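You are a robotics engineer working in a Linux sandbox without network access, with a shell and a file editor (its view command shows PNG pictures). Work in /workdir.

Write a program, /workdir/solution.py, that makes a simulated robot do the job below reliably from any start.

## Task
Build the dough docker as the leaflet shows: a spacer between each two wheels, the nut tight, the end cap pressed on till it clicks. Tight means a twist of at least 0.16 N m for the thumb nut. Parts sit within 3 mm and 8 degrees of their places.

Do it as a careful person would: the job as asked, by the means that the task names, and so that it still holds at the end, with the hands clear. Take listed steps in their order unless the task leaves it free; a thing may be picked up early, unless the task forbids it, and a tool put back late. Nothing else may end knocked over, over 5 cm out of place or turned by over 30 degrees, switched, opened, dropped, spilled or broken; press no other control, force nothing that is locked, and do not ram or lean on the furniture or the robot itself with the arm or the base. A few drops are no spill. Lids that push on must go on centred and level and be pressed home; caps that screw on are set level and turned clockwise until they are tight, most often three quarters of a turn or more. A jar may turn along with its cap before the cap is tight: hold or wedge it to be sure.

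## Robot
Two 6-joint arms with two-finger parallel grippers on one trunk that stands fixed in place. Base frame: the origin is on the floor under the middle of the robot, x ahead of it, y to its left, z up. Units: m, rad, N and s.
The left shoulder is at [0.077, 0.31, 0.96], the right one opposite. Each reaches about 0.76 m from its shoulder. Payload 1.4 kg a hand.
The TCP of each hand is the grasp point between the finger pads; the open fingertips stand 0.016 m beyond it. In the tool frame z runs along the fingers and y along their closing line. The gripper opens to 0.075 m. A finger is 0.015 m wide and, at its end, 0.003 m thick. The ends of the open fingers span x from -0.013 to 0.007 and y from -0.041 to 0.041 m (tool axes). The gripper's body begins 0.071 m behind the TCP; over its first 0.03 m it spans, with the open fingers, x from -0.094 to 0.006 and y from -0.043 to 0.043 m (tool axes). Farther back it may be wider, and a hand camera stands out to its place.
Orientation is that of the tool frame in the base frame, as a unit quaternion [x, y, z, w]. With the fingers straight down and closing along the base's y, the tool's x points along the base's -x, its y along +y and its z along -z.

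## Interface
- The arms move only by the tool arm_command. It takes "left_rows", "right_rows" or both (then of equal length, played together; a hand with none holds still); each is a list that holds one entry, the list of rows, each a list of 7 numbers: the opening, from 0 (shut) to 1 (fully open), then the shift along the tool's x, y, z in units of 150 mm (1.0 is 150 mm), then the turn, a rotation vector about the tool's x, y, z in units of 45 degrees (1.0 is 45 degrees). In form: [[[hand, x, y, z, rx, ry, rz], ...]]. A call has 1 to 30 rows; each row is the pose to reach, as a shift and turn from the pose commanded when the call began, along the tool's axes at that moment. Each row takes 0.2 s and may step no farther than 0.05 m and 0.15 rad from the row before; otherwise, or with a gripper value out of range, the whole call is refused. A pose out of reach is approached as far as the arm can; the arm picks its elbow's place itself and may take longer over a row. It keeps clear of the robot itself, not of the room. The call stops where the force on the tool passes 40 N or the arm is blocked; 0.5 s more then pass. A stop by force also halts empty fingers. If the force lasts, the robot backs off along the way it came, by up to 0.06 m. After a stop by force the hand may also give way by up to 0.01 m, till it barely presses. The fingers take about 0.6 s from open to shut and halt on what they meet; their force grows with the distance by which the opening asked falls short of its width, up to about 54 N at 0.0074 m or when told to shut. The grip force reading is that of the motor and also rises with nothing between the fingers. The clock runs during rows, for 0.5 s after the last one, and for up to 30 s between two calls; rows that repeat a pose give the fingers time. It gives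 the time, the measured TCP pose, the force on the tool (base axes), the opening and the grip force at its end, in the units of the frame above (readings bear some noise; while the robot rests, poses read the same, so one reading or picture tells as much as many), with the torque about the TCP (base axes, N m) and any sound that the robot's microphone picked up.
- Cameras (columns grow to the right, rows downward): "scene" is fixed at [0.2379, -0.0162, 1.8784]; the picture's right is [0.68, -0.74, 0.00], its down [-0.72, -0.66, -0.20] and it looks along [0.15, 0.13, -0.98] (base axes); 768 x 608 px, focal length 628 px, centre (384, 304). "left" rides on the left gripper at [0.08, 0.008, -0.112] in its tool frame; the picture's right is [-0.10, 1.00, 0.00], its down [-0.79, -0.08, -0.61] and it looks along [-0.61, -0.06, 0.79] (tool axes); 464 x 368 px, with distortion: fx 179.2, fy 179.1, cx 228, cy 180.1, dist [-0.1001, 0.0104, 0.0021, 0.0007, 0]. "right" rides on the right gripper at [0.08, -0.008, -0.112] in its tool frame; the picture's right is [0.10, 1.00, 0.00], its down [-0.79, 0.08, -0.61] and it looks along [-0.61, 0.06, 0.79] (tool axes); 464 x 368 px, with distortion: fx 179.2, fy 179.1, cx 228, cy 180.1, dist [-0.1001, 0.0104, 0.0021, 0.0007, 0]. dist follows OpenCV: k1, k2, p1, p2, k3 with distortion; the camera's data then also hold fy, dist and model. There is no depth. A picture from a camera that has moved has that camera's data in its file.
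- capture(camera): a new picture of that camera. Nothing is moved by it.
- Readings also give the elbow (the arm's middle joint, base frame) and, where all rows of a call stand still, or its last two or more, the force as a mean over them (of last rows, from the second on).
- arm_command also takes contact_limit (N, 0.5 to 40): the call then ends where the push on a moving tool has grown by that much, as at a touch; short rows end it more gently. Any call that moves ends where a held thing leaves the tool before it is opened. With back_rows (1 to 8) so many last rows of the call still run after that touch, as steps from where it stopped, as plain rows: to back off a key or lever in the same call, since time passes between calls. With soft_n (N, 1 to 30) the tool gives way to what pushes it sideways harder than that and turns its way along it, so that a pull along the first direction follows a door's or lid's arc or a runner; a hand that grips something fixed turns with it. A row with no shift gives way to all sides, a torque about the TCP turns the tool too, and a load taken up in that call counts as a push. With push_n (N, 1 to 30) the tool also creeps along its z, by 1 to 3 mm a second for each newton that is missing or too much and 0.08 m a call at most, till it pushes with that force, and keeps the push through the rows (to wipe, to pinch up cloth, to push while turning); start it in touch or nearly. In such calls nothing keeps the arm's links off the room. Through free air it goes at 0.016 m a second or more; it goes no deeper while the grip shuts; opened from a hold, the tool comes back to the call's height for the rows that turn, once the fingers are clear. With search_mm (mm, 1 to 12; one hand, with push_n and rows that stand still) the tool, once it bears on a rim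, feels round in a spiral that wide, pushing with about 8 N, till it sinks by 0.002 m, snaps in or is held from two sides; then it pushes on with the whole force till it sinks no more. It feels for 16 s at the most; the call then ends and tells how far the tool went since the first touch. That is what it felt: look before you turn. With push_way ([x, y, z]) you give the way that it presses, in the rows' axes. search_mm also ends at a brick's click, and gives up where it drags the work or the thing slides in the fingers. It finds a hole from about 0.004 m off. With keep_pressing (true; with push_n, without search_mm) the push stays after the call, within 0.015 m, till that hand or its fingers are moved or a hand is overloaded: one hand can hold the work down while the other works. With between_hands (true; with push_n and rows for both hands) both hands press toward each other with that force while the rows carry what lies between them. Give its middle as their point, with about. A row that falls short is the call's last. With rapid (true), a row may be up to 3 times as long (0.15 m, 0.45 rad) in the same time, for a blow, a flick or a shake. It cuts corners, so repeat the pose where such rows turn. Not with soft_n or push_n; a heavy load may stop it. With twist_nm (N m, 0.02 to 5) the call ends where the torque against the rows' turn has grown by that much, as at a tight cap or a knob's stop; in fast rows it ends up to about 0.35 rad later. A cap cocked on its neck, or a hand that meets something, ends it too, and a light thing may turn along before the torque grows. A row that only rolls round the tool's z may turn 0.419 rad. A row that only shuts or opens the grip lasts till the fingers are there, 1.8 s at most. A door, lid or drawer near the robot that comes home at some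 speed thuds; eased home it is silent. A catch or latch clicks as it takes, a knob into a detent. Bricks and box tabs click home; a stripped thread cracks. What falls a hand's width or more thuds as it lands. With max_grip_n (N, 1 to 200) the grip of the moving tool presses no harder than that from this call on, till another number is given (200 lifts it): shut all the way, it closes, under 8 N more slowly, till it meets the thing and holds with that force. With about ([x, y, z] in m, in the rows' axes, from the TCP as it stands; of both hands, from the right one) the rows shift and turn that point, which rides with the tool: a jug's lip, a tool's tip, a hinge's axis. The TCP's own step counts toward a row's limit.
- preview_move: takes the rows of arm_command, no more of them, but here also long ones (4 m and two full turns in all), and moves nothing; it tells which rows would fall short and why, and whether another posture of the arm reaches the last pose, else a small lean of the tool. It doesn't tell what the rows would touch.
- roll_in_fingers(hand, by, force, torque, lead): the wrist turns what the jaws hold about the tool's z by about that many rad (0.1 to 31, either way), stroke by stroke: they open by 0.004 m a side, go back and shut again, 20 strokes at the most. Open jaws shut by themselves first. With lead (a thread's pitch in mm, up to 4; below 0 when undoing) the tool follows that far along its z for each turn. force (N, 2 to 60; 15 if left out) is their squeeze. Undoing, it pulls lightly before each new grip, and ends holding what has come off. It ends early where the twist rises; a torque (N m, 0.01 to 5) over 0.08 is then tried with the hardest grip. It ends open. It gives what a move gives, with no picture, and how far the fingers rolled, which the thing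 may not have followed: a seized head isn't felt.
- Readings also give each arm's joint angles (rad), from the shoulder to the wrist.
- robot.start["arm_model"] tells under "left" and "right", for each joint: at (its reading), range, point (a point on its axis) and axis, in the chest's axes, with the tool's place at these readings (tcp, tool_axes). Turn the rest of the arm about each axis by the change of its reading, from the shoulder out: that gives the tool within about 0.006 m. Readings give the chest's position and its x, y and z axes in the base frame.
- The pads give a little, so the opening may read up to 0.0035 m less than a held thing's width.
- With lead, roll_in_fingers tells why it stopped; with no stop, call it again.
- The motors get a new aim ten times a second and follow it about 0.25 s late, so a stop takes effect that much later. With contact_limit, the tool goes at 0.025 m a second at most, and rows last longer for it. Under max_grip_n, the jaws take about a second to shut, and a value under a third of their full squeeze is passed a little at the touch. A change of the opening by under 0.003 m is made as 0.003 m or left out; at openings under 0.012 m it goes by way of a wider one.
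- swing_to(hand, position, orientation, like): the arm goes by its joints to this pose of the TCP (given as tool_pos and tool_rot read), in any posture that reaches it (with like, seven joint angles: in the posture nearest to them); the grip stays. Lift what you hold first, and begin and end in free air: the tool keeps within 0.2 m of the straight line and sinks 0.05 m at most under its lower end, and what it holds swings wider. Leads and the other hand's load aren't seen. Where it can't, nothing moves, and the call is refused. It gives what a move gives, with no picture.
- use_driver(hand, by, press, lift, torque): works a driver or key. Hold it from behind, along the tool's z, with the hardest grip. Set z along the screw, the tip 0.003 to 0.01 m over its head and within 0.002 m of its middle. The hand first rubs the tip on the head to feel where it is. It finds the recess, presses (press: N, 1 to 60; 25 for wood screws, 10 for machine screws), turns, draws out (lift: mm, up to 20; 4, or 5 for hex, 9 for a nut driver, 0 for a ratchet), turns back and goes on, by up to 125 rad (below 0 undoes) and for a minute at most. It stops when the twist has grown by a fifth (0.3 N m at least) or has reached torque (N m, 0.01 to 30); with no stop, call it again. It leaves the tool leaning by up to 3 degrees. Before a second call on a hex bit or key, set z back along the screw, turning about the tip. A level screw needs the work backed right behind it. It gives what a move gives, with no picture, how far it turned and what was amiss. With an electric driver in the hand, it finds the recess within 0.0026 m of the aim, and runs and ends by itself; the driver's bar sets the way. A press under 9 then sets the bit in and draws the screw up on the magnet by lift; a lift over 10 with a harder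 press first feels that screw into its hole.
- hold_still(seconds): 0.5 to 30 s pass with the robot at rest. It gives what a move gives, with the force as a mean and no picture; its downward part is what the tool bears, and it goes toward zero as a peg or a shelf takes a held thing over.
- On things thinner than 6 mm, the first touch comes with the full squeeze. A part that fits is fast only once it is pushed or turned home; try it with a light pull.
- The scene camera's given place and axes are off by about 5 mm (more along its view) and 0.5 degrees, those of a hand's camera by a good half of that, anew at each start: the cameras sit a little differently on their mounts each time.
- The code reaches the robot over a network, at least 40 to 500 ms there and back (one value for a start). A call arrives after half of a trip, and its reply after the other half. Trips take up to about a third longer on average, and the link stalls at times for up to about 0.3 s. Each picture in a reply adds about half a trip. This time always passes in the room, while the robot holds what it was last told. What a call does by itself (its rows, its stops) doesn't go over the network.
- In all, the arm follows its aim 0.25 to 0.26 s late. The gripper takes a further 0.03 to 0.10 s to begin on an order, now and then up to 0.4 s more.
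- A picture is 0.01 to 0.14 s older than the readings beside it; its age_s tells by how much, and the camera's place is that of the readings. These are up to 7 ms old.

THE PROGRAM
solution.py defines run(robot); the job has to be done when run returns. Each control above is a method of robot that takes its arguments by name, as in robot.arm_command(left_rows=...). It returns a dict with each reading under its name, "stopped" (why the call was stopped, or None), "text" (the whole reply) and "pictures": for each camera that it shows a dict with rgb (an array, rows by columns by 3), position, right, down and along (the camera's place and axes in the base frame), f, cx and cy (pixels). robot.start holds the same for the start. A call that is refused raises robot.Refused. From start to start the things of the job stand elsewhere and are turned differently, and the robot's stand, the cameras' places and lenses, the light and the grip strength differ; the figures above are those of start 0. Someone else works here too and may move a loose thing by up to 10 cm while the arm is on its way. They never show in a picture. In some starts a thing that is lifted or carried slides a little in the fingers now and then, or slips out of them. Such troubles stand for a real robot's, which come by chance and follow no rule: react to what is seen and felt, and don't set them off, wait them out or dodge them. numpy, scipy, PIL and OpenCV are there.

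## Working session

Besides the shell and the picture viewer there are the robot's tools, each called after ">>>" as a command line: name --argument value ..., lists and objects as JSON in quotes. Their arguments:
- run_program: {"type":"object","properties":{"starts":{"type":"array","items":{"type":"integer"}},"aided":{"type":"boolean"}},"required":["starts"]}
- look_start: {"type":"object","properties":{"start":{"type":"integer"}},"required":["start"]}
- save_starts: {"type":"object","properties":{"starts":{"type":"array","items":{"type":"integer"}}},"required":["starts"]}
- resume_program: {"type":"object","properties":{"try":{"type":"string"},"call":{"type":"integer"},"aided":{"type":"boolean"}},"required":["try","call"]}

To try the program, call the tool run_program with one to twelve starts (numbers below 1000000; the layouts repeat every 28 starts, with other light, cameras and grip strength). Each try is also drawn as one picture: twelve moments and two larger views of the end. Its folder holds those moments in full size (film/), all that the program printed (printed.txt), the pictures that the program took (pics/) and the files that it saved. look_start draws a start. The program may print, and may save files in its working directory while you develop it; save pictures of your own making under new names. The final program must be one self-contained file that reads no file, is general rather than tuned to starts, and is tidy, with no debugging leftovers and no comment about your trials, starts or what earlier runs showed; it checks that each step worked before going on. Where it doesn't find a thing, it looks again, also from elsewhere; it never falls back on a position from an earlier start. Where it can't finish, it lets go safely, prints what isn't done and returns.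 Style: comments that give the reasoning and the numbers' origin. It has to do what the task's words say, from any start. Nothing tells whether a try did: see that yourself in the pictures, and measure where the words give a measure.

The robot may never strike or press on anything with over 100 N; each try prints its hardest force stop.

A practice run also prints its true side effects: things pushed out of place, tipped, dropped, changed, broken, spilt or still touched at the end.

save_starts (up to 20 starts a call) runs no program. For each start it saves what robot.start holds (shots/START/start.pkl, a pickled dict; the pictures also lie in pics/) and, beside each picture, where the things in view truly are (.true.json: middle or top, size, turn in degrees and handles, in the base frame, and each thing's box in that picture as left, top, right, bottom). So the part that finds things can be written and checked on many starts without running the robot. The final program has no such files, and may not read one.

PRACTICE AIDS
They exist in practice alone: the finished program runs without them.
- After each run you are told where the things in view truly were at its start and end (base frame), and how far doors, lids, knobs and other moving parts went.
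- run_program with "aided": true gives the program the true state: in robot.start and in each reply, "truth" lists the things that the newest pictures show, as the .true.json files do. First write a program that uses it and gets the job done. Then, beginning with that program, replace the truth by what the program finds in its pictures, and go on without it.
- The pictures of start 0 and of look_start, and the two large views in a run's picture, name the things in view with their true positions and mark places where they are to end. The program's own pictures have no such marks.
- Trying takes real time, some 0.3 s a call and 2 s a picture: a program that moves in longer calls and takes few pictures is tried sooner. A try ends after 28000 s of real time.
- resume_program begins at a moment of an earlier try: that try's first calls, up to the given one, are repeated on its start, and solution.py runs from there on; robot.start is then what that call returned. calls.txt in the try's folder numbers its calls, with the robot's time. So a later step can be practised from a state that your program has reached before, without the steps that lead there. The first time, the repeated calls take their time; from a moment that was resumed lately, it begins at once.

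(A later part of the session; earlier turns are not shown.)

View /workdir/w/v.jpg

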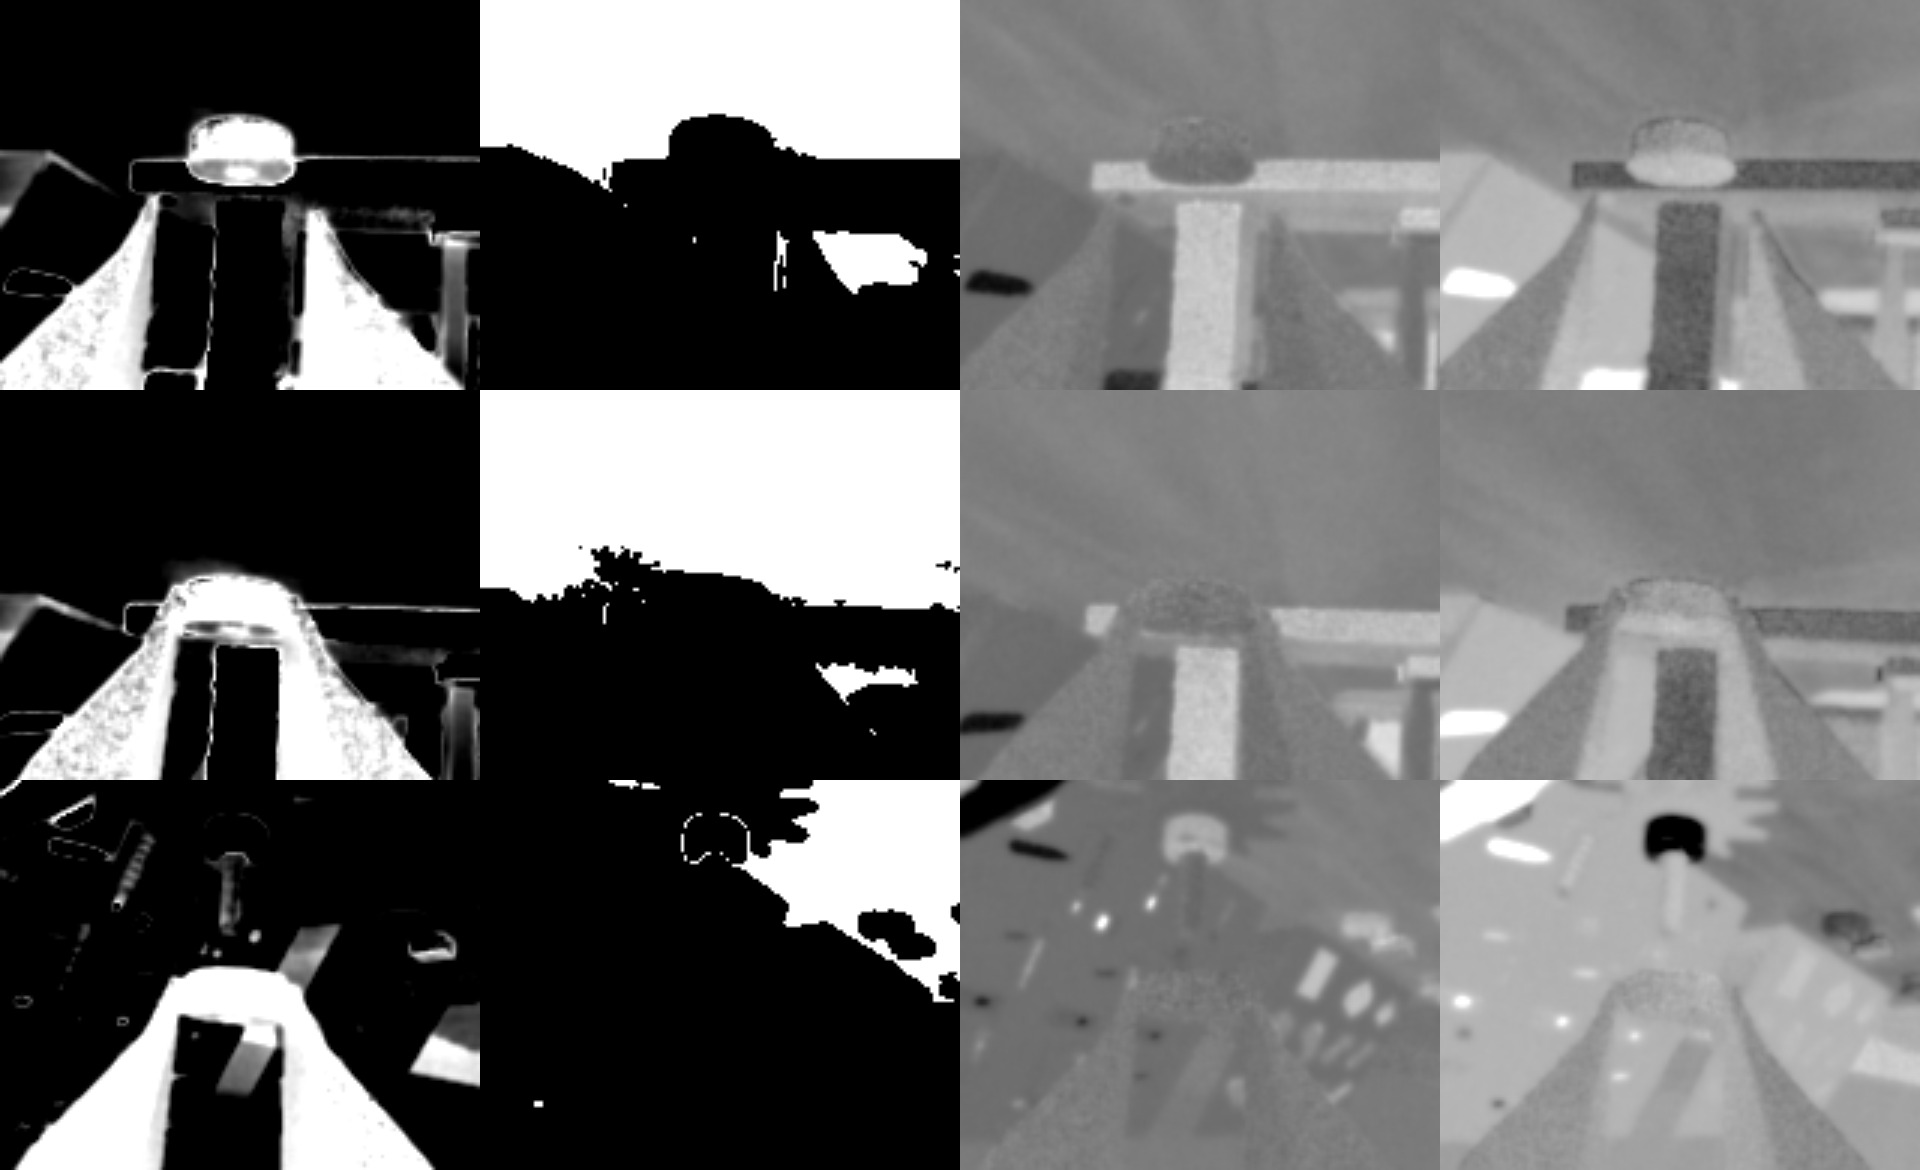

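```bash
cd /workdir/w; wc -l src/*.py; cat mk.sh; cat src/a_base.py src/b_vision.py
```

```text
  123 src/a_base.py
  290 src/b_vision.py
  210 src/c_model.py
  152 src/d_arm.py
  241 src/e_bench.py
  177 src/f_plan.py
  467 src/g_job.py
 1660 total
#!/bin/bash
cat /workdir/w/src/[a-z]_*.py > /workdir/w/sol.py
"""Build the dough docker: stack its parts on the upright axle, tighten the nut, press on the cap.

The arms' readings are degrees off, while a bore leaves about a millimetre of play. So every picture goes into one
least-squares fit of the arms' errors, the cameras' mounts and the places of the parts, and the hands are then
commanded through the fitted errors.
"""
import re

import cv2
import numpy as np
from scipy.spatial.transform import Rotation

# Lengths are in m. The sizes of the parts, the jig and the hand were measured in calibrated camera pictures.
TABLE = 0.740
SIZE = {'bush': (0.0095, 0.008), 'wheel': (0.0168, 0.0088), 'spacer': (0.012, 0.008),  # radius and height
        'nut': (0.015, 0.012), 'cap': (0.0078, 0.0148)}
BORE = 0.0046
PINS = 10
PIN_REACH = 0.029
STACK = ['bush'] + ['wheel', 'spacer'] * 6 + ['wheel', 'bush']  # the leaflet's order, from the bottom up
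ORDER = STACK + ['nut', 'cap']

# The jig's frame has its origin on the axle and its x along the handle.
FOOT = 0.762
TIP = 0.9125
THREAD = 0.8898  # where the thread ends and the plain shaft begins
AXLE_RADIUS = 0.0038
LEAD = 0.00125  # M8
RESTS = {'nut': 0.8966, 'cap': 0.903}  # the undersides of the nut on the thread's first turn, and of the cap when home
SEAT = 0.8891  # the tight nut's underside
HANDLE = (0.113, 0.825)  # x and z of the blue grip's middle
SCREWS = [(x, y, 0.751) for x in (-0.0205, 0.153) for y in (-0.0285, 0.0285)]
# What stands round the work, in that frame: x from, x to, y from, y to, top.
JIG = [(-0.031, 0.164, -0.036, 0.036, 0.751), (-0.024, 0.06, -0.022, 0.022, 0.762),  # the plate and its blocks
       (0.036, 0.17, -0.014, 0.014, 0.84), (0.105, 0.162, -0.024, 0.024, 0.835)]  # the handle and its rest
ROOM = [*[(0.185 + 0.02 * i, 1.0, -0.05, 0.8, TABLE + 0.05 * (i + 1)) for i in range(7)],  # the leaning leaflets
        (0.28, 0.5, -0.28, -0.09, 0.775), (0.1, 0.5, 0.43, 0.8, 0.785),  # the tins, the cakes
        (-0.3, 1.0, -1.0, -0.29, 0.875)]  # the counter

OPEN = 0.075
FINGER_END = 0.016
UP = np.array([0.0, 0.0, 1.0])


class Unfinished(Exception):
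    """A step that could not be done."""


# ---------------------------------------------------------------------------------------------------- geometry

def rot(vector):
    return cv2.Rodrigues(np.asarray(vector, float))[0]


def rotvec(R):
    return Rotation.from_matrix(R).as_rotvec()


def pose(p=(0, 0, 0), R=np.eye(3)):
    T = np.eye(4)
    T[:3, :3], T[:3, 3] = R, p
    return T


def inv(T):
    return pose(-T[:3, :3].T @ T[:3, 3], T[:3, :3].T)


def apply(T, points):
    return np.asarray(points) @ T[:3, :3].T + T[:3, 3]


def turn(vector, point):
    """The rotation by a rotation vector about a point."""
    R = rot(vector)
    return pose(point - R @ point, R)


def shifted(T, shift):
    return pose(shift) @ T


def aim(yaw, pitch):
    """A hand with a level closing line, whose fingers lean from straight down by pitch towards the heading yaw."""
    return rot([0, 0, yaw]) @ rot([0, -pitch, 0]) @ np.diag([-1.0, 1.0, -1.0])


def heading_of(T):
    return np.arctan2(-T[0, 1], T[1, 1])


def ring(radius, n=24):
    a = np.arange(n) * 2 * np.pi / n
    return np.c_[radius * np.cos(a), radius * np.sin(a), np.zeros(n)]


def ramp(x, zero, one):
    return np.clip((x - zero) / (one - zero), 0, 1)


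def outer_radius(kind):
    return PIN_REACH if kind == 'wheel' else SIZE[kind][0]


def part_solids(kind, yaw=0.0):
    """A part as convex point sets round its middle: a disc and, for a wheel, its conical pins."""
    radius, height = SIZE[kind]
    solids = [np.r_[ring(radius) + UP * height / 2, ring(radius) - UP * height / 2]]
    if kind == 'wheel':
        section = ring(1, 8)[:, [2, 0, 1]]
        pin = np.r_[section * 0.0033 + [radius - 0.001, 0, 0], section * 0.001 + [PIN_REACH, 0, 0]]
        solids += [pin @ rot([0, 0, yaw + 2 * np.pi * i / PINS]).T for i in range(PINS)]
    return solids


def finger_solids(sign, width):
    """One finger in the tool frame: its slim tip and its thick root. y counts outwards from the pad."""
    knee = [(0.005, 0, -0.017), (0.005, 0.0085, -0.017), (-0.04, 0, -0.017)]
    tip = [(x, y, FINGER_END) for x in (0.004, -0.006) for y in (0, 0.0018)]
    root = [(x, y, -0.055) for x in (0.005, -0.094) for y in (0, 0.026)]
    return [(np.array(end + knee) + [0, width / 2, 0]) * [1, sign, 1] for end in (tip, root)]


# ------------------------------------------------------------------------------------------------------ vision

class Lens:
    """Projection with OpenCV's distortion model, for a camera at the pose T."""

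    def __init__(self, picture):
        self.h, self.w = picture['rgb'].shape[:2]
        self.K = np.array([[picture['f'], 0, picture['cx']],
                           [0, picture.get('fy', picture['f']), picture['cy']], [0, 0, 1.0]])
        self.dist = np.array(picture.get('dist', np.zeros(5)), float)

    def project(self, T, points):
        X = (np.asarray(points) - T[:3, 3]) @ T[:3, :3]
        z = np.maximum(X[..., 2], 1e-3)
        x, y = X[..., 0] / z, X[..., 1] / z
        k1, k2, p1, p2, k3 = self.dist
        r = np.minimum(x * x + y * y, 6)
        g = 1 + r * (k1 + r * (k2 + r * k3))
        u = x * g + 2 * p1 * x * y + p2 * (r + 2 * x * x)
        v = y * g + p1 * (r + 2 * y * y) + 2 * p2 * x * y
        return np.stack([self.K[0, 0] * u + self.K[0, 2], self.K[1, 1] * v + self.K[1, 2]], -1)

    def slopes(self, T, points):
        """Pixels of points, and their derivatives by the points' places."""
        uv = self.project(T, points[:, None] + np.r_[np.zeros((1, 3)), np.eye(3) * 1e-5])
        return uv[:, 0], (uv[:, 1:] - uv[:, :1]).transpose(0, 2, 1) / 1e-5

    def rays(self, T, uv):
        uv = np.asarray(uv, float)
        flat = cv2.undistortPointsIter(uv.reshape(-1, 1, 2), self.K, self.dist, None, None,
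                                       (cv2.TERM_CRITERIA_COUNT, 20, 0)).reshape(-1, 2)
        d = np.c_[flat, np.ones(len(flat))] @ T[:3, :3].T
        return (d / np.linalg.norm(d, axis=1)[:, None]).reshape(uv.shape[:-1] + (3,))


def fill(outlines, box):
    """How much of each pixel in a box (left, top, right, bottom) the hulls of some pixel sets cover."""
    fine = 4
    w, h = box[2] - box[0], box[3] - box[1]
    mask = np.zeros((h * fine, w * fine), 'u1')
    for uv in outlines:
        corners = np.round(((np.clip(uv, -2000, 2000) - box[:2] + 0.5) * fine - 0.5) * 16).astype('i4')
        cv2.fillConvexPoly(mask, cv2.convexHull(corners), 255, cv2.LINE_8, 4)
    return cv2.resize(mask, (w, h), interpolation=cv2.INTER_AREA).astype('f4') / 255


def blur(image, sigma):
    return cv2.GaussianBlur(image, (0, 0), sigma)


def sample(image, uv):
    flat = np.asarray(uv, 'f4').reshape(1, -1, 2)
    values = cv2.remap(image, flat, None, cv2.INTER_LINEAR)[0]
    return values.reshape(np.shape(uv)[:-1] + image.shape[2:])


def fit_outline(image, outlines, holes=(), hidden=None, window=None):
    """Shift a drawn silhouette onto a picture of it. Gives the shift (pixels) and the correlation, or None.

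    Swelling and blur are fitted too, so that neither a camera's sharpness nor the light moves the middle.
    """
    extent = np.vstack(outlines) if window is None else window
    shift = np.zeros(2)
    for _ in range(6):
        box = np.r_[np.maximum(np.floor(extent.min(0) + shift - 5), 0),
                    np.minimum(np.ceil(extent.max(0) + shift + 6), image.shape[::-1])].astype(int)
        if min(box[2:] - box[:2]) < 6:
            return None
        crop = np.s_[box[1]:box[3], box[0]:box[2]]
        sharp = fill([uv + shift for uv in outlines], box)
        model = blur(sharp, 1.1)
        use = (blur(sharp, 2.0) > 0.02) * (1 - np.minimum(1, 2 * blur(fill([uv + shift for uv in holes], box), 0.8)))
        if hidden is not None:
            use *= 1 - hidden[crop]
        use, seen = use.ravel(), image[crop].ravel()
        if use.sum() < 12:
            return None
        gy, gx = np.gradient(model)
        A = np.stack([model, -gx, -gy, np.hypot(gx, gy), cv2.Laplacian(model, -1)], -1).reshape(-1, 5)
        weight = use
        for _ in range(2):
            c = np.linalg.solve((A.T * weight) @ A + 1e-3 * np.eye(5), (A.T * weight) @ seen)
            weight = use / (1 + ((seen - A @ c) / 0.25) ** 2)
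        if c[0] < 0.2:
            return None
        step = np.clip(c[1:3] / c[0], -2, 2)
        shift = shift + step
        if np.abs(step).max() < 0.1:
            break
    cov = np.cov(model.ravel(), seen, aweights=use)
    return shift, cov[0, 1] / np.sqrt(cov[0, 0] * cov[1, 1] + 1e-12)


class View:
    """A picture, with a map for each kind of part that goes from 0 (not its colour) to 1 (its colour)."""

    def __init__(self, picture, T):
        self.rgb, self.lens, self.T = picture['rgb'], Lens(picture), T
        self.hidden = np.zeros(self.rgb.shape[:2], 'f4')
        # Logarithms of colour ratios, less those of the table's wood, are free of shadows and of the camera's cast.
        red, light, blue = np.log(blur(self.rgb.astype('f4'), 0.6) + 8).transpose(2, 0, 1)
        blue, red = blue - light, red - light
        grid = np.mgrid[0:self.lens.w:4, 0:self.lens.h:4].T
        ahead = np.linalg.norm(self.hit(grid, TABLE)[..., :2] - [0.48, 0.1], axis=-1) < 0.38
        b, r = blue[::4, ::4], red[::4, ::4]
        woody = ahead & (b > -0.4) & (b < -0.07) & (r > -0.12) & (r < 0.16) & (light[::4, ::4] > 4.6)
        b, r, b0, r0 = b[woody], r[woody], -0.19, 0.02
        if len(b) > 20:
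            b0 = np.sort(b)[int(0.3 * len(b))]
            for _ in range(4):
                near = abs(b - b0) < 0.05
                b0, r0 = np.median(b[near]), np.median(r[near])
        blue, red = blue - b0, red - r0
        wood = ((abs(blue) < 0.07) & (abs(red) < 0.06)).astype('f4')
        level = np.median(light[wood > 0]) if wood.any() else light.mean()
        wood *= light > level - 0.8
        lit, share = (cv2.blur(cv2.blur(a, (31, 31)), (31, 31)) for a in (light * wood, wood))
        light = light - (lit + 0.02 * level) / (share + 0.02)
        grey = ramp(abs(red + 0.06), 0.2, 0.13)
        self.wood, self.light, self.blue, self.red = wood, light, blue, red
        self.maps = {'spacer': ramp(blue, 0.05, 0.65) * ramp(red, -0.08, -0.16),
                     'bush': ramp(-blue, 0.04, 0.42) * ramp(red + 0.35 * blue, 0.16, 0.08),
                     'cap': ramp(red, 0.1, 0.75),
                     'wheel': ramp(blue, 0.025, 0.18) * ramp(blue, 0.45, 0.35) * ramp(light, -0.9, -0.55) * grey,
                     'nut': ramp(-light, 0.2, 0.95) * grey * ramp(blue, -0.1, 0.03),
                     'jig': ramp(red, 0.04, 0.2) * ramp(red, 0.6, 0.5) * ramp(light, 0.1, -0.1)}

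    def px(self, points):
        return self.lens.project(self.T, points)

    def hit(self, uv, z):
        """Where the rays of pixels meet the level plane at the height z."""
        d = self.lens.rays(self.T, uv)
        return self.T[:3, 3] + d * ((z - self.T[2, 3]) / np.minimum(d[..., 2], -1e-3))[..., None]

    def shows(self, points, margin=4):
        """Which points lie in the picture and are not behind the hand's own fingers."""
        uv = self.px(points)
        front = (np.asarray(points) - self.T[:3, 3]) @ self.T[:3, 2] > 0.02
        inside = ((uv > margin) & (uv < np.array([self.lens.w, self.lens.h]) - 1 - margin)).all(-1)
        return front & inside & (sample(self.hidden, uv) < 0.1)

    def hide(self, solids, T=np.eye(4)):
        mask = fill([self.px(apply(T, s)) for s in solids], np.array([0, 0, self.lens.w, self.lens.h]))
        self.hidden = np.maximum(self.hidden, cv2.dilate(mask, np.ones((5, 5))))

    def match(self, kind, T, yaw=0.0, rod=None):
        """The pixel of the middle of a part that is expected at the pose T, and how well it fits.

        rod is the end of the axle, if that stands out of its bore.
        """
        bore = apply(T, ring(BORE * 1.25) + UP * SIZE[kind][1] / 2)
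        hole = [] if kind == 'cap' else [self.px(bore if rod is None else np.r_[bore, rod + ring(BORE)])]
        found = fit_outline(self.maps[kind], [self.px(apply(T, s)) for s in part_solids(kind, yaw)], hole, self.hidden)
        return (None, 0) if found is None else (self.px(T[:3, 3]) + found[0], found[1])

    def wheel_yaw(self, place):
        """The heading of a wheel's pins, from the tenth harmonic of rings through them, and its strength."""
        n = 8 * PINS
        values = sample(self.maps['wheel'], self.px(place + np.array([ring(r, n) for r in (0.021, 0.023, 0.025)])))
        wave = (values * np.exp(2j * np.pi * PINS * np.arange(n) / n)).mean()
        return np.angle(wave) / PINS, abs(wave)

    def loose_parts(self):
        """All parts that lie flat on the table: dicts of kind, pixel, yaw and whether it is seen cleanly."""
        parts = []
        for kind, (_, height) in SIZE.items():
            z = TABLE + height / 2
            mask = (self.maps[kind] * (1 - self.hidden) > 0.55).astype('u1')
            for contour in cv2.findContours(mask, cv2.RETR_LIST, cv2.CHAIN_APPROX_NONE)[0]:
                m = cv2.moments(contour)
                if m['m00'] < 4 or cv2.contourArea(contour, True) > 0:  # specks, and the rims of holes
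                    continue
                place = self.hit([m['m10'] / m['m00'], m['m01'] / m['m00']], z)
                sight = self.T[:3, 3] - place
                if sight[2] < 0.25 * np.linalg.norm(sight) or np.linalg.norm(place[:2] - [0.45, 0.1]) > 0.7:
                    continue
                area = cv2.contourArea(cv2.convexHull(self.px(place + part_solids(kind)[0]).astype('f4')))
                if not 0.4 < (m['m00'] + len(contour) / 2) / area / (1.5 if kind == 'wheel' else 1) < 2:
                    continue
                yaw, pins = 0.0, 1.0
                for _ in range(2 if kind == 'wheel' else 1):
                    if kind == 'wheel':
                        yaw, pins = self.wheel_yaw(place)
                    uv, score = self.match(kind, pose(place), yaw)
                    if uv is None:
                        break
                    place = self.hit(uv, z)
                shown = self.shows(place + ring(outer_radius(kind), 12), 1).mean()
                if score < 0.75 or pins < 0.035 or shown < 0.55:
                    continue
                # The leaflet's drawings have the parts' colours too, but no wood round them.
                if sample(self.wood, self.px(place + ring(outer_radius(kind) * 1.1 + 0.005, 32))).mean() > 0.3:
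                    parts.append({'kind': kind, 'uv': uv, 'yaw': yaw, 'clean': shown == 1 and score > 0.88})
        return parts

    def jig(self):
        """The jig's rough pose, from the long blue grip and the brown plate that reaches from it to the axle."""
        best, found = 0.3, None
        count, labels, stats, _ = cv2.connectedComponentsWithStats((self.maps['spacer'] > 0.5).astype('u1'))
        plate = [(x, y, TABLE + 0.01) for x in np.linspace(-0.025, 0.155, 12) for y in (-0.026, 0.026)]
        for i in range(1, count):
            if stats[i, cv2.CC_STAT_AREA] < 60:
                continue
            points = self.hit(np.argwhere(labels == i)[:, ::-1], HANDLE[1])[:, :2]
            spread, axes = np.linalg.eigh(np.cov(points.T))
            if not 0.02 ** 2 < spread[1] < 0.04 ** 2:  # a 0.11 m rod spreads by 0.03 m
                continue
            for axis in (axes[:, 1], -axes[:, 1]):
                T = pose([*(points.mean(0) - HANDLE[0] * axis), 0], rot([0, 0, np.arctan2(axis[1], axis[0])]))
                brown = sample(self.maps['jig'], self.px(apply(T, plate))).mean()
                if brown > best:
                    best, found = brown, T
        return found

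    def screw(self, place, reach):
        """The pixel of a bright screw head on the brown plate within reach (m) of a place, or None."""
        step = 0.0005
        n = int((reach + 0.008) / step)
        grid = np.mgrid[-n:n + 1, -n:n + 1].T * step
        points = place + np.dstack([grid, np.zeros(grid.shape[:2])])
        uv = self.px(points)
        if not self.shows(place + ring(0.006, 8)).all():
            return None
        steel = sample(self.light, uv) - 2 * sample(self.red, uv)
        # A spot is brighter than the brightest side of a ring round it; the plate's edge is not.
        spot, around = blur(steel, 2), np.zeros((21, 21), 'u1')
        cv2.circle(around, (10, 10), 10, 1)
        rise = (spot - cv2.dilate(spot, around)) * (np.linalg.norm(grid, axis=-1) < reach)
        peak = np.unravel_index(rise.argmax(), rise.shape)
        if rise[peak] < 0.15:
            return None
        near = np.linalg.norm(grid - grid[peak], axis=-1) < 0.0045
        weight = np.maximum(spot - spot[peak] + 0.8 * rise[peak], 0) * near
        return self.px((points * weight[..., None]).sum((0, 1)) / weight.sum())

    def rod(self, foot, cov, lowest):
        """Measure the axle, expected at a foot point with a covariance: a list of (level direction, offset, spread).

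        The polished rod mirrors the table and shows little but its two edges, so these are summed along its whole
        bare length. How high its duller thread seems to end tells how far away it is.
        """
        sight = foot + UP * THREAD - self.T[:3, 3]
        ahead = np.r_[sight[:2], 0] / np.linalg.norm(sight[:2])
        across = np.cross(ahead, UP)
        reach = np.clip(4 * np.sqrt(across[:2] @ cov @ across[:2]), 0.0018, 0.005)
        step, half, beyond = 0.0001, 39, 65  # the edges lie 3.9 mm from the middle; beyond them there should be none
        s = np.arange(-int(reach / step) - beyond, int(reach / step) + beyond + 1) * step
        z = np.arange(min(lowest, THREAD - 0.008), TIP - 0.003, 2 * step)
        points = foot + s[:, None] * across + z[:, None, None] * UP
        strip = cv2.remap(self.rgb.astype('f4'), self.px(points).astype('f4'), None, cv2.INTER_CUBIC)
        free = self.shows(points[:, ::10]).all(1) & (z > lowest)
        if free.sum() < 30:
            return []
        edges = np.linalg.norm(np.gradient(cv2.GaussianBlur(strip, (0, 0), 2, sigmaY=12), axis=1), axis=2)
        edges = np.log1p(2.5 * edges[free]).mean(0)
        middles = np.arange(beyond, len(s) - beyond)
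        pairs = np.sqrt(edges[middles - half] * edges[middles + half])
        pairs -= (edges[middles - beyond] + edges[middles + beyond]) / 4
        peak = (pairs - 0.8 * (s[middles] / reach) ** 2).argmax()  # a far pair is more likely a drawing behind the rod
        near = abs(middles - middles[peak]) < 8
        best, top = middles[near][pairs[near].argmax()], pairs[near].max()
        if not middles[3] < best < middles[-4] or top < 0.3:
            return []
        weight = np.maximum(pairs - top + 0.12, 0) * (abs(middles - best) < 12)
        found = [(across, weight @ s[middles] / weight.sum(), 0.0003 if free.sum() > 150 else 0.0004)]
        near = abs(z - THREAD) < 0.006
        if free[near].all():
            inside = strip[:, best - 26:best + 27]
            change = np.linalg.norm(np.gradient(blur(inside, 2), axis=0), axis=2).mean(1)[near]
            weight = np.maximum(change - 0.6 * change.max(), 0)
            end = weight @ z[near] / weight.sum()
            if change.max() > 1 and weight @ (z[near] - end) ** 2 / weight.sum() < 0.001 ** 2:
                slope = -sight[2] / np.linalg.norm(sight[:2])
                found.append((ahead, (end - THREAD) / slope + 0.9 * AXLE_RADIUS, 0.0005 / slope))
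        return found

    def fingertip(self, tool, sign, width):
        """The pixel of a fingertip, if it stands out cleanly against a bright ground, and its tool frame place."""
        tip = np.array([0.004, sign * (width / 2 + 0.001), FINGER_END])
        uv = self.px(apply(tool, tip))
        outline = self.px(apply(tool, finger_solids(sign, width)[0]))
        grey = self.rgb.astype('f4').mean(2)
        ground = np.median(sample(grey, uv + [[-9, -3], [-6, -7], [0, -9], [6, -7], [9, -3]]))
        if ground < 100:
            return None
        found = fit_outline(1 - grey / ground, [outline], window=uv + [[-6, 0], [6, 10]])
        return (tip, uv + found[0]) if found and found[1] > 0.97 else None
```

```bash
cd /workdir/w; cat src/c_model.py src/d_arm.py
```

```text
# ------------------------------------------------------------------------------------------------- calibration

class Chain:
    """An arm's six joints as robot.start describes them."""
    JOINTS = [0, 1, 3, 4, 5, 6]  # the third reading belongs to no joint

    def __init__(self, model, chest):
        self.rest, self.limits, points, axes = (np.array(model[key])[self.JOINTS]
                                                for key in ('at', 'range', 'point', 'axis'))
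        self.points, self.axes = points + chest, axes / np.linalg.norm(axes, axis=1)[:, None]
        self.tool = pose(model['tcp'] + chest, Rotation.from_matrix(np.transpose(model['tool_axes'])).as_matrix())

    def forward(self, q):
        """The tool's pose, and each joint's axis and a point on it."""
        T, axes, points = np.eye(4), [], []
        for axis, point, angle in zip(self.axes, self.points, q - self.rest):
            axes.append(T[:3, :3] @ axis)
            points.append(apply(T, point))
            T = T @ turn(axis * angle, point)
        return T @ self.tool, np.array(axes), np.array(points)

    def inverse(self, goal, q=None):
        """Joint angles for a tool pose, elbow up, and their least distance from a limit (below 0: out of reach)."""
        if q is None:
            q = np.array([np.arctan2(*(goal[:2, 3] - self.points[0, :2])[::-1]), 0.7, 1.3, 0.6, 1.57, 0.0])
        for _ in range(25):
            T, axes, points = self.forward(q)
            error = np.r_[goal[:3, 3] - T[:3, 3], 0.3 * rotvec(goal[:3, :3] @ T[:3, :3].T)]
            if np.linalg.norm(error) < 2e-5:
                return q, min((q - self.limits[:, 0]).min(), (self.limits[:, 1] - q).min())
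            J = np.c_[np.cross(axes, T[:3, 3] - points), 0.3 * axes].T
            step = np.linalg.solve(J.T @ J + 1e-5 * np.eye(6), J.T @ error)
            q = q + step * min(1, 0.5 / np.abs(step).max())
        return q, -1.0


class Posture:
    """What an arm's errors depend on: its joints' axes, the weight that each carries and the way each last went."""

    def __init__(self, chain, q, ways):
        tool, self.axes, self.points = chain.forward(q)
        p = self.points
        # Rough masses (kg) and their middles, from the upper arm out; the fitted sag takes up their scale.
        links = [(1.2, (p[1] + p[2]) / 2), (0.9, (p[2] + p[3]) / 2), (0.4, p[4]), (0.4, p[5]),
                 (0.7, p[5] + 0.07 * tool[:3, 2])]
        load = [np.cross(sum(m * (c - p[j]) for m, c in links[max(j - 1, 0):]), -9.81 * UP) @ self.axes[j]
                for j in range(6)]
        self.causes = np.hstack([np.eye(6), np.diag(load), np.diag(ways)])


class Fit:
    """Unknowns with priors, fitted to the pixels of points in all pictures so far."""

    def __init__(self):
        self.x, self.prior, self.spread = np.zeros(0), np.zeros(0), np.zeros(0)
        self.cov = np.zeros((0, 0))
        self.shots = []

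    def unknowns(self, mean, spread):
        """Add unknowns; gives their indices."""
        n, spread = len(self.x), np.asarray(spread, float)
        self.x, self.prior, self.spread = np.r_[self.x, mean], np.r_[self.prior, mean], np.r_[self.spread, spread]
        cov = np.diag(self.spread ** 2)
        cov[:n, :n] = self.cov
        self.cov = cov
        return np.arange(n, len(self.x))

    def predict(self, shot, marks):
        """The pixels of marks in a shot, and their derivatives by the unknowns and by the shot's own shake."""
        T, by_camera = shot.camera.place(self.x, shot)
        T = shot.shaken(T)
        marks = np.array(marks)
        points = self.x[marks]
        uv, by_point = shot.lens.slopes(T, points)
        by_pose = np.concatenate([-by_point, np.cross(by_point, (points - T[:3, 3])[:, None])], 2)
        J = np.zeros((len(marks), 2, len(self.x)))
        J[:, :, shot.camera.index] = by_pose @ by_camera
        for i, mark in enumerate(marks):
            J[i][:, mark] += by_point[i]
        return uv, J, by_pose @ shot.play

    def solve(self, rounds=2):
        """Gauss-Newton steps, with each shot's shake eliminated and with little weight on stray pixels."""
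        for _ in range(rounds):
            H, g = np.diag(self.spread ** -2.0), (self.prior - self.x) / self.spread ** 2
            back = []
            for shot in self.shots:
                if not shot.seen:
                    continue
                marks, pixels, sharpness = zip(*shot.seen)
                uv, J, S = self.predict(shot, marks)
                W = np.array(sharpness)
                r = np.einsum('nij,nj->ni', W, pixels - uv)
                trust = 1 / np.sqrt(1 + (r ** 2).sum(1) / 9) if shot.settled else np.ones(len(r))
                W = W * trust[:, None, None]
                r, J, S = (r * trust[:, None]).ravel(), (W @ J).reshape(r.size, -1), (W @ S).reshape(-1, 6)
                own = np.linalg.inv(S.T @ S + np.eye(6))
                pull, link = S.T @ r - shot.shake, S.T @ J
                H += J.T @ J - link.T @ own @ link
                g += J.T @ r - link.T @ own @ pull
                back.append((shot, own, pull, link))
            self.cov = np.linalg.inv(H * np.outer(self.spread, self.spread)) * np.outer(self.spread, self.spread)
            step = self.cov @ g
            self.x = self.x + step
            for shot, own, pull, link in back:
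                shot.shake, shot.settled = shot.shake + own @ (pull - link @ step), True

    def pair(self, shot, marks, kinds, parts):
        """Tell which of the parts found in a shot is which mark: {part's number: mark's number}.

        At first the camera's pose is too unsure to pair by distance. So each possible pair is tried as a start, and
        the others follow, the surest first, each narrowing down where the rest can be.
        """
        if not marks or not parts:
            return {}
        uv, J, S = self.predict(shot, marks)
        J, S = J.reshape(2 * len(marks), -1), S.reshape(-1, 6)
        start = 2 * J @ self.cov @ J.T + 2 * S @ S.T + np.eye(len(J))
        pixels = np.array([p['uv'] for p in parts])
        alike = np.array([[p['kind'] == kind for kind in kinds] for p in parts])
        each = np.arange(len(marks))

        def gains(mean, cov, free):
            block = cov.reshape(len(marks), 2, len(marks), 2)[each, :, each]
            d = pixels[:, None] - mean
            far = np.einsum('pmi,mij,pmj->pm', d, np.linalg.inv(block), d)
            # The log odds against a part that has come to lie there by chance, one in some 10^5 pixels.
            return np.where(free & (far < 16), 10 - far / 2 - np.log(np.linalg.det(block)) / 2, -np.inf)

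        best, best_pairs = 0, {}
        first = gains(uv, start, alike)
        for seed in map(tuple, np.argwhere(np.isfinite(first))):
            if best_pairs.get(seed[0]) == seed[1]:
                continue
            mean, cov, free, gain, (p, m), total, pairs = uv, start, alike.copy(), first, seed, 0, {}
            while gain[p, m] > 0:
                total, pairs[p], free[p], free[:, m] = total + gain[p, m], m, False, False
                rows = np.s_[2 * m:2 * m + 2]
                K = cov[:, rows] @ np.linalg.inv(cov[rows, rows])
                mean, cov = mean + (K @ (pixels[p] - mean[m])).reshape(-1, 2), cov - K @ cov[rows]
                cov[rows, rows] += np.eye(2)
                gain = gains(mean, cov, free)
                p, m = np.unravel_index(gain.argmax(), gain.shape)
            if total > best:
                best, best_pairs = total, pairs
        return best_pairs


class Shot:
    """What the fit keeps of a picture. seen lists (a point's unknowns, its pixel, the pixel's 2 x 2 weight)."""

    def __init__(self, camera, lens, read, posture=None):
        self.camera, self.lens, self.read, self.posture = camera, lens, read, posture
        self.shake, self.seen, self.settled = np.zeros(6), [], False
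        # The joints' play leaves each hand picture a small error of its own: play @ shake, with shake of spread 1.
        self.play = np.zeros((6, 6))
        if posture is not None:
            by_joint = np.c_[np.cross(posture.axes, read[:3, 3] - posture.points), posture.axes].T
            by_joint = by_joint * [0.001, 0.0003, 0.0003, 0.0008, 0.0012, 0.0012]
            self.play = np.linalg.cholesky(by_joint @ by_joint.T + np.diag([0.0001] * 3 + [0.0005] * 3) ** 2)

    def shaken(self, T):
        e = self.play @ self.shake
        return pose(T[:3, 3] + e[:3], rot(e[3:]) @ T[:3, :3])

    def place(self, x):
        return self.shaken(self.camera.place(x, self)[0])


class Mount:
    """A camera that sits a little off its given pose: a shift and a turn in its own axes."""

    def __init__(self, fit, shift, angle):
        self.index = fit.unknowns(np.zeros(6), [shift, shift, 2 * shift] + [angle] * 3)

    def place(self, x, shot):
        """The camera's pose, and the derivatives of its shift and turn by the unknowns."""
        e = x[self.index]
        return shot.read @ pose(e[:3], rot(e[3:])), np.kron(np.eye(2), shot.read[:3, :3])


class ArmErrors:
    """How an arm differs from its readings: each joint's offset, sag and backlash, and the seat of its base."""

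    def __init__(self, fit):
        # The spreads follow the robot's description: some degrees in all, most of it in the wrist.
        joints = [0.02, 0.02, 0.02, 0.05, 0.05, 0.05] + [0.003, 0.003, 0.003, 0.01, 0.01, 0.01] + [0.003] * 6
        self.own = fit.unknowns(np.zeros(24), joints + [0.008] * 3 + [0.01] * 3)
        self.mount = Mount(fit, 0.0025, 0.004)
        self.index = np.r_[self.own, self.mount.index]

    def drift(self, x, posture):
        """The motion that takes the hand from where it is read to where it is, and the true axes and points."""
        e, base = x[self.own], posture.points[0]
        D, axes, points = shifted(turn(e[21:], base), e[18:21]), [], []
        for axis, point, angle in zip(posture.axes, posture.points, posture.causes @ e[:18]):
            axes.append(D[:3, :3] @ axis)
            points.append(apply(D, point))
            D = D @ turn(axis * angle, point)
        return D, np.array(axes), np.array(points)

    def place(self, x, shot):
        D, axes, points = self.drift(x, shot.posture)
        T = D @ self.mount.place(x, shot)[0]
        by_joint = np.c_[np.cross(axes, T[:3, 3] - points), axes].T
        by_base = np.eye(6)
        by_base[:3, 3:] = np.cross(np.eye(3), T[:3, 3] - points[0]).T
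        return T, np.hstack([by_joint @ shot.posture.causes, by_base, np.kron(np.eye(2), T[:3, :3])])


# -------------------------------------------------------------------------------------------------------- arms

def between(A, B, share):
    """The pose that lies a share of the way from A to B."""
    R = A[:3, :3] @ rot(share * rotvec(A[:3, :3].T @ B[:3, :3]))
    return pose(A[:3, 3] + share * (B[:3, 3] - A[:3, 3]), R)


def steps(A, B, stride):
    """Poses from A (left out) to B, no farther apart than a stride (m) or 0.13 rad (a row allows 0.15)."""
    n = int(np.ceil(max(np.linalg.norm(B[:3, 3] - A[:3, 3]) / stride,
                        np.linalg.norm(rotvec(A[:3, :3].T @ B[:3, :3])) / 0.13, 1e-9)))
    return [between(A, B, (i + 1) / n) for i in range(n)]


def camera_pose(picture):
    axes = np.c_[picture['right'], picture['down'], picture['along']]
    return pose(picture['position'], Rotation.from_matrix(axes).as_matrix())


class Arm:
    """One arm. Poses are true ones, except where a name says that they are as read or as commanded."""
    CAMERA = {'left': pose([0.0802, 0.0079, -0.1116], rot([-0.4959, -0.5473, 1.6017])),  # in the tool frame
              'right': pose([0.0799, -0.0077, -0.1116], rot([-0.5332, -0.4836, 1.4158]))}

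    def __init__(self, robot, side, fit):
        self.robot, self.side, self.fit, self.camera = robot, side, fit, self.CAMERA[side]
        self.chain = Chain(robot.start['arm_model'][side], np.round(robot.start['chest position'], 3))
        self.errors = ArmErrors(fit)
        self.base = self.chain.points[0, :2]
        self.q, self.ways, self.opening, self.shot = self.chain.rest, np.zeros(6), OPEN, None
        self.held, self.on_axle, self.sounds = None, False, ''
        self.note(robot.start)
        self.commanded, self.goal, self.in_step = self.read, None, False
        # How the hand misses its aim, over the table and at the axle: a shift and a turn, outwards, sideways and up.
        self.lags = np.array([[0, 0, -0.002, 0, 0, 0], [0, 0.001, -0.002, 0, 0, 0]])

    def note(self, reply):
        side = self.side
        q = np.array(reply[side + '_joint angles'])[Chain.JOINTS]
        self.ways = np.clip(self.ways + (q - self.q) / 0.003, -1, 1)
        self.q, self.width, self.reply = q, reply[side + '_grip_width'], reply
        self.read = pose(reply[side + '_tool_pos'], Rotation.from_quat(reply[side + '_tool_rot']).as_matrix())
        self.force, self.torque = np.array(reply[side + '_force']), np.array(reply[side + '_wrist_torque'])
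        self.shot = None

    def posture(self):
        return Posture(self.chain, self.q, self.ways)

    def tool(self):
        """Where the hand is: by its picture, if it has taken one here, as that pose is the finest reading."""
        if self.shot is None:
            return self.errors.drift(self.fit.x, self.posture())[0] @ self.read
        return self.shot.place(self.fit.x) @ inv(self.mounted())

    def mounted(self):
        """The camera's true pose in the tool frame."""
        e = self.fit.x[self.errors.mount.index]
        return self.camera @ pose(e[:3], rot(e[3:]))

    def solve(self, goal):
        """The reading at which the hand is at a pose, the joint angles there and their distance from a limit."""
        read, q = goal, None
        for _ in range(3):
            q, slack = self.chain.inverse(read, q)
            read = inv(self.errors.drift(self.fit.x, Posture(self.chain, q, np.zeros(6)))[0]) @ goal
        return read, q, slack

    def play(self, commands, openings=None, **options):
        """Send poses as rows, one each, and tell why the arm stopped, if it did."""
        openings = [self.opening] * len(commands) if openings is None else openings
        for i in range(0, len(commands), 30):
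            rows = []
            for T, opening in zip(commands[i:i + 30], openings[i:i + 30]):
                step = inv(self.commanded) @ T
                rows.append([float(v) for v in (np.clip(opening / OPEN, 0, 1), *step[:3, 3] / 0.15,
                                                *rotvec(step[:3, :3]) / (np.pi / 4))])
            reply = self.robot.arm_command(**{self.side + '_rows': [rows]}, **options)
            self.note(reply)
            self.sounds = ' '.join(re.findall(r'heard: (.*)', reply['text']))
            # A row on the way that falls short only bends the path; the last one has to be reached.
            short = ' '.join(re.findall(r'out of reach.*?: ([^(\n]*)', reply['text']))
            stopped = reply['stopped'] or ('out of reach' if str(len(rows)) in re.findall(r'\d+', short) else None)
            if short: log('short', reply['text'].split('out of reach')[1].split('\n')[0])
            self.commanded, self.opening = T, opening
            if stopped:
                self.commanded, self.in_step = self.read, False
                return stopped
        return None

    def resync(self):
        """Rows count from the arm's aim, which no reading gives; a swing to where the hand is makes it known."""
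        if not self.in_step:
            here = self.read
            try:
                self.note(self.robot.swing_to(hand=self.side, position=here[:3, 3].tolist(),
                                              orientation=Rotation.from_matrix(here[:3, :3]).as_quat().tolist(),
                                              like=[float(a) for a in self.reply[self.side + '_joint angles']]))
                self.commanded, self.in_step = here, True
            except self.robot.Refused:
                pass

    def heading(self, place):
        return np.arctan2(*(place[:2] - self.base)[::-1])

    def lag(self, goal):
        """The lag that holds near a pose, and the axes in which it counts."""
        return self.lags[int(goal[2, 3] > 0.8)], rot(UP * self.heading(goal[:3, 3]))

    def command(self, goal):
        lag, axes = self.lag(goal)
        return self.solve(pose(goal[:3, 3] - axes @ lag[:3], rot(-axes @ lag[3:]) @ goal[:3, :3]))[0]

    def move(self, *goals, stride=0.03, **options):
        """Go through some poses in straight lines."""
        commands = [self.commanded]
        for goal in goals:
            commands += steps(commands[-1], self.command(goal), stride)
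        self.goal = goals[-1]
        return self.play(commands[1:], **options)

    def miss(self, goal=None):
        """How far the hand is from a pose, or from its last goal: outwards, sideways and up."""
        goal = self.goal if goal is None else goal
        return (self.tool() - goal)[:3, 3] @ self.lag(goal)[1]

    def learn(self, sideways=1.0):
        """Allow in the next moves for what the hand has missed its goal by, in free air."""
        lag, axes = self.lag(self.goal)
        lag += np.r_[self.miss() * [1, sideways, 1], rotvec(self.tool()[:3, :3] @ self.goal[:3, :3].T) @ axes]

    def run_in(self, goal):
        """A way down to a pose from one side. Friction then always holds the joints back alike, to 0.4 mm."""
        axes = self.lag(goal)[1]
        return [shifted(goal, axes @ [0, side, up]) for side, up in
                ((0.008, 0.016), (0.008, 0.014), (0.004, 0.009), (0, 0.004), (0, 0))]

    def grip(self, opening, **options):
        self.opening = opening
        return self.play([self.commanded] * 2, **options)

    def yaw(self):
        return heading_of(self.tool())

    def solids(self, tool=None):
        """The hand as convex point sets, for what it hides in a picture."""
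        tool = self.tool() if tool is None else tool
        body = [(x, y, z) for x in (0.008, -0.094) for y in (-0.06, 0.06) for z in (-0.052, -0.1)]
        fingers = finger_solids(-1, self.width) + finger_solids(1, self.width)
        return [apply(tool, s) for s in fingers + [body]]
```

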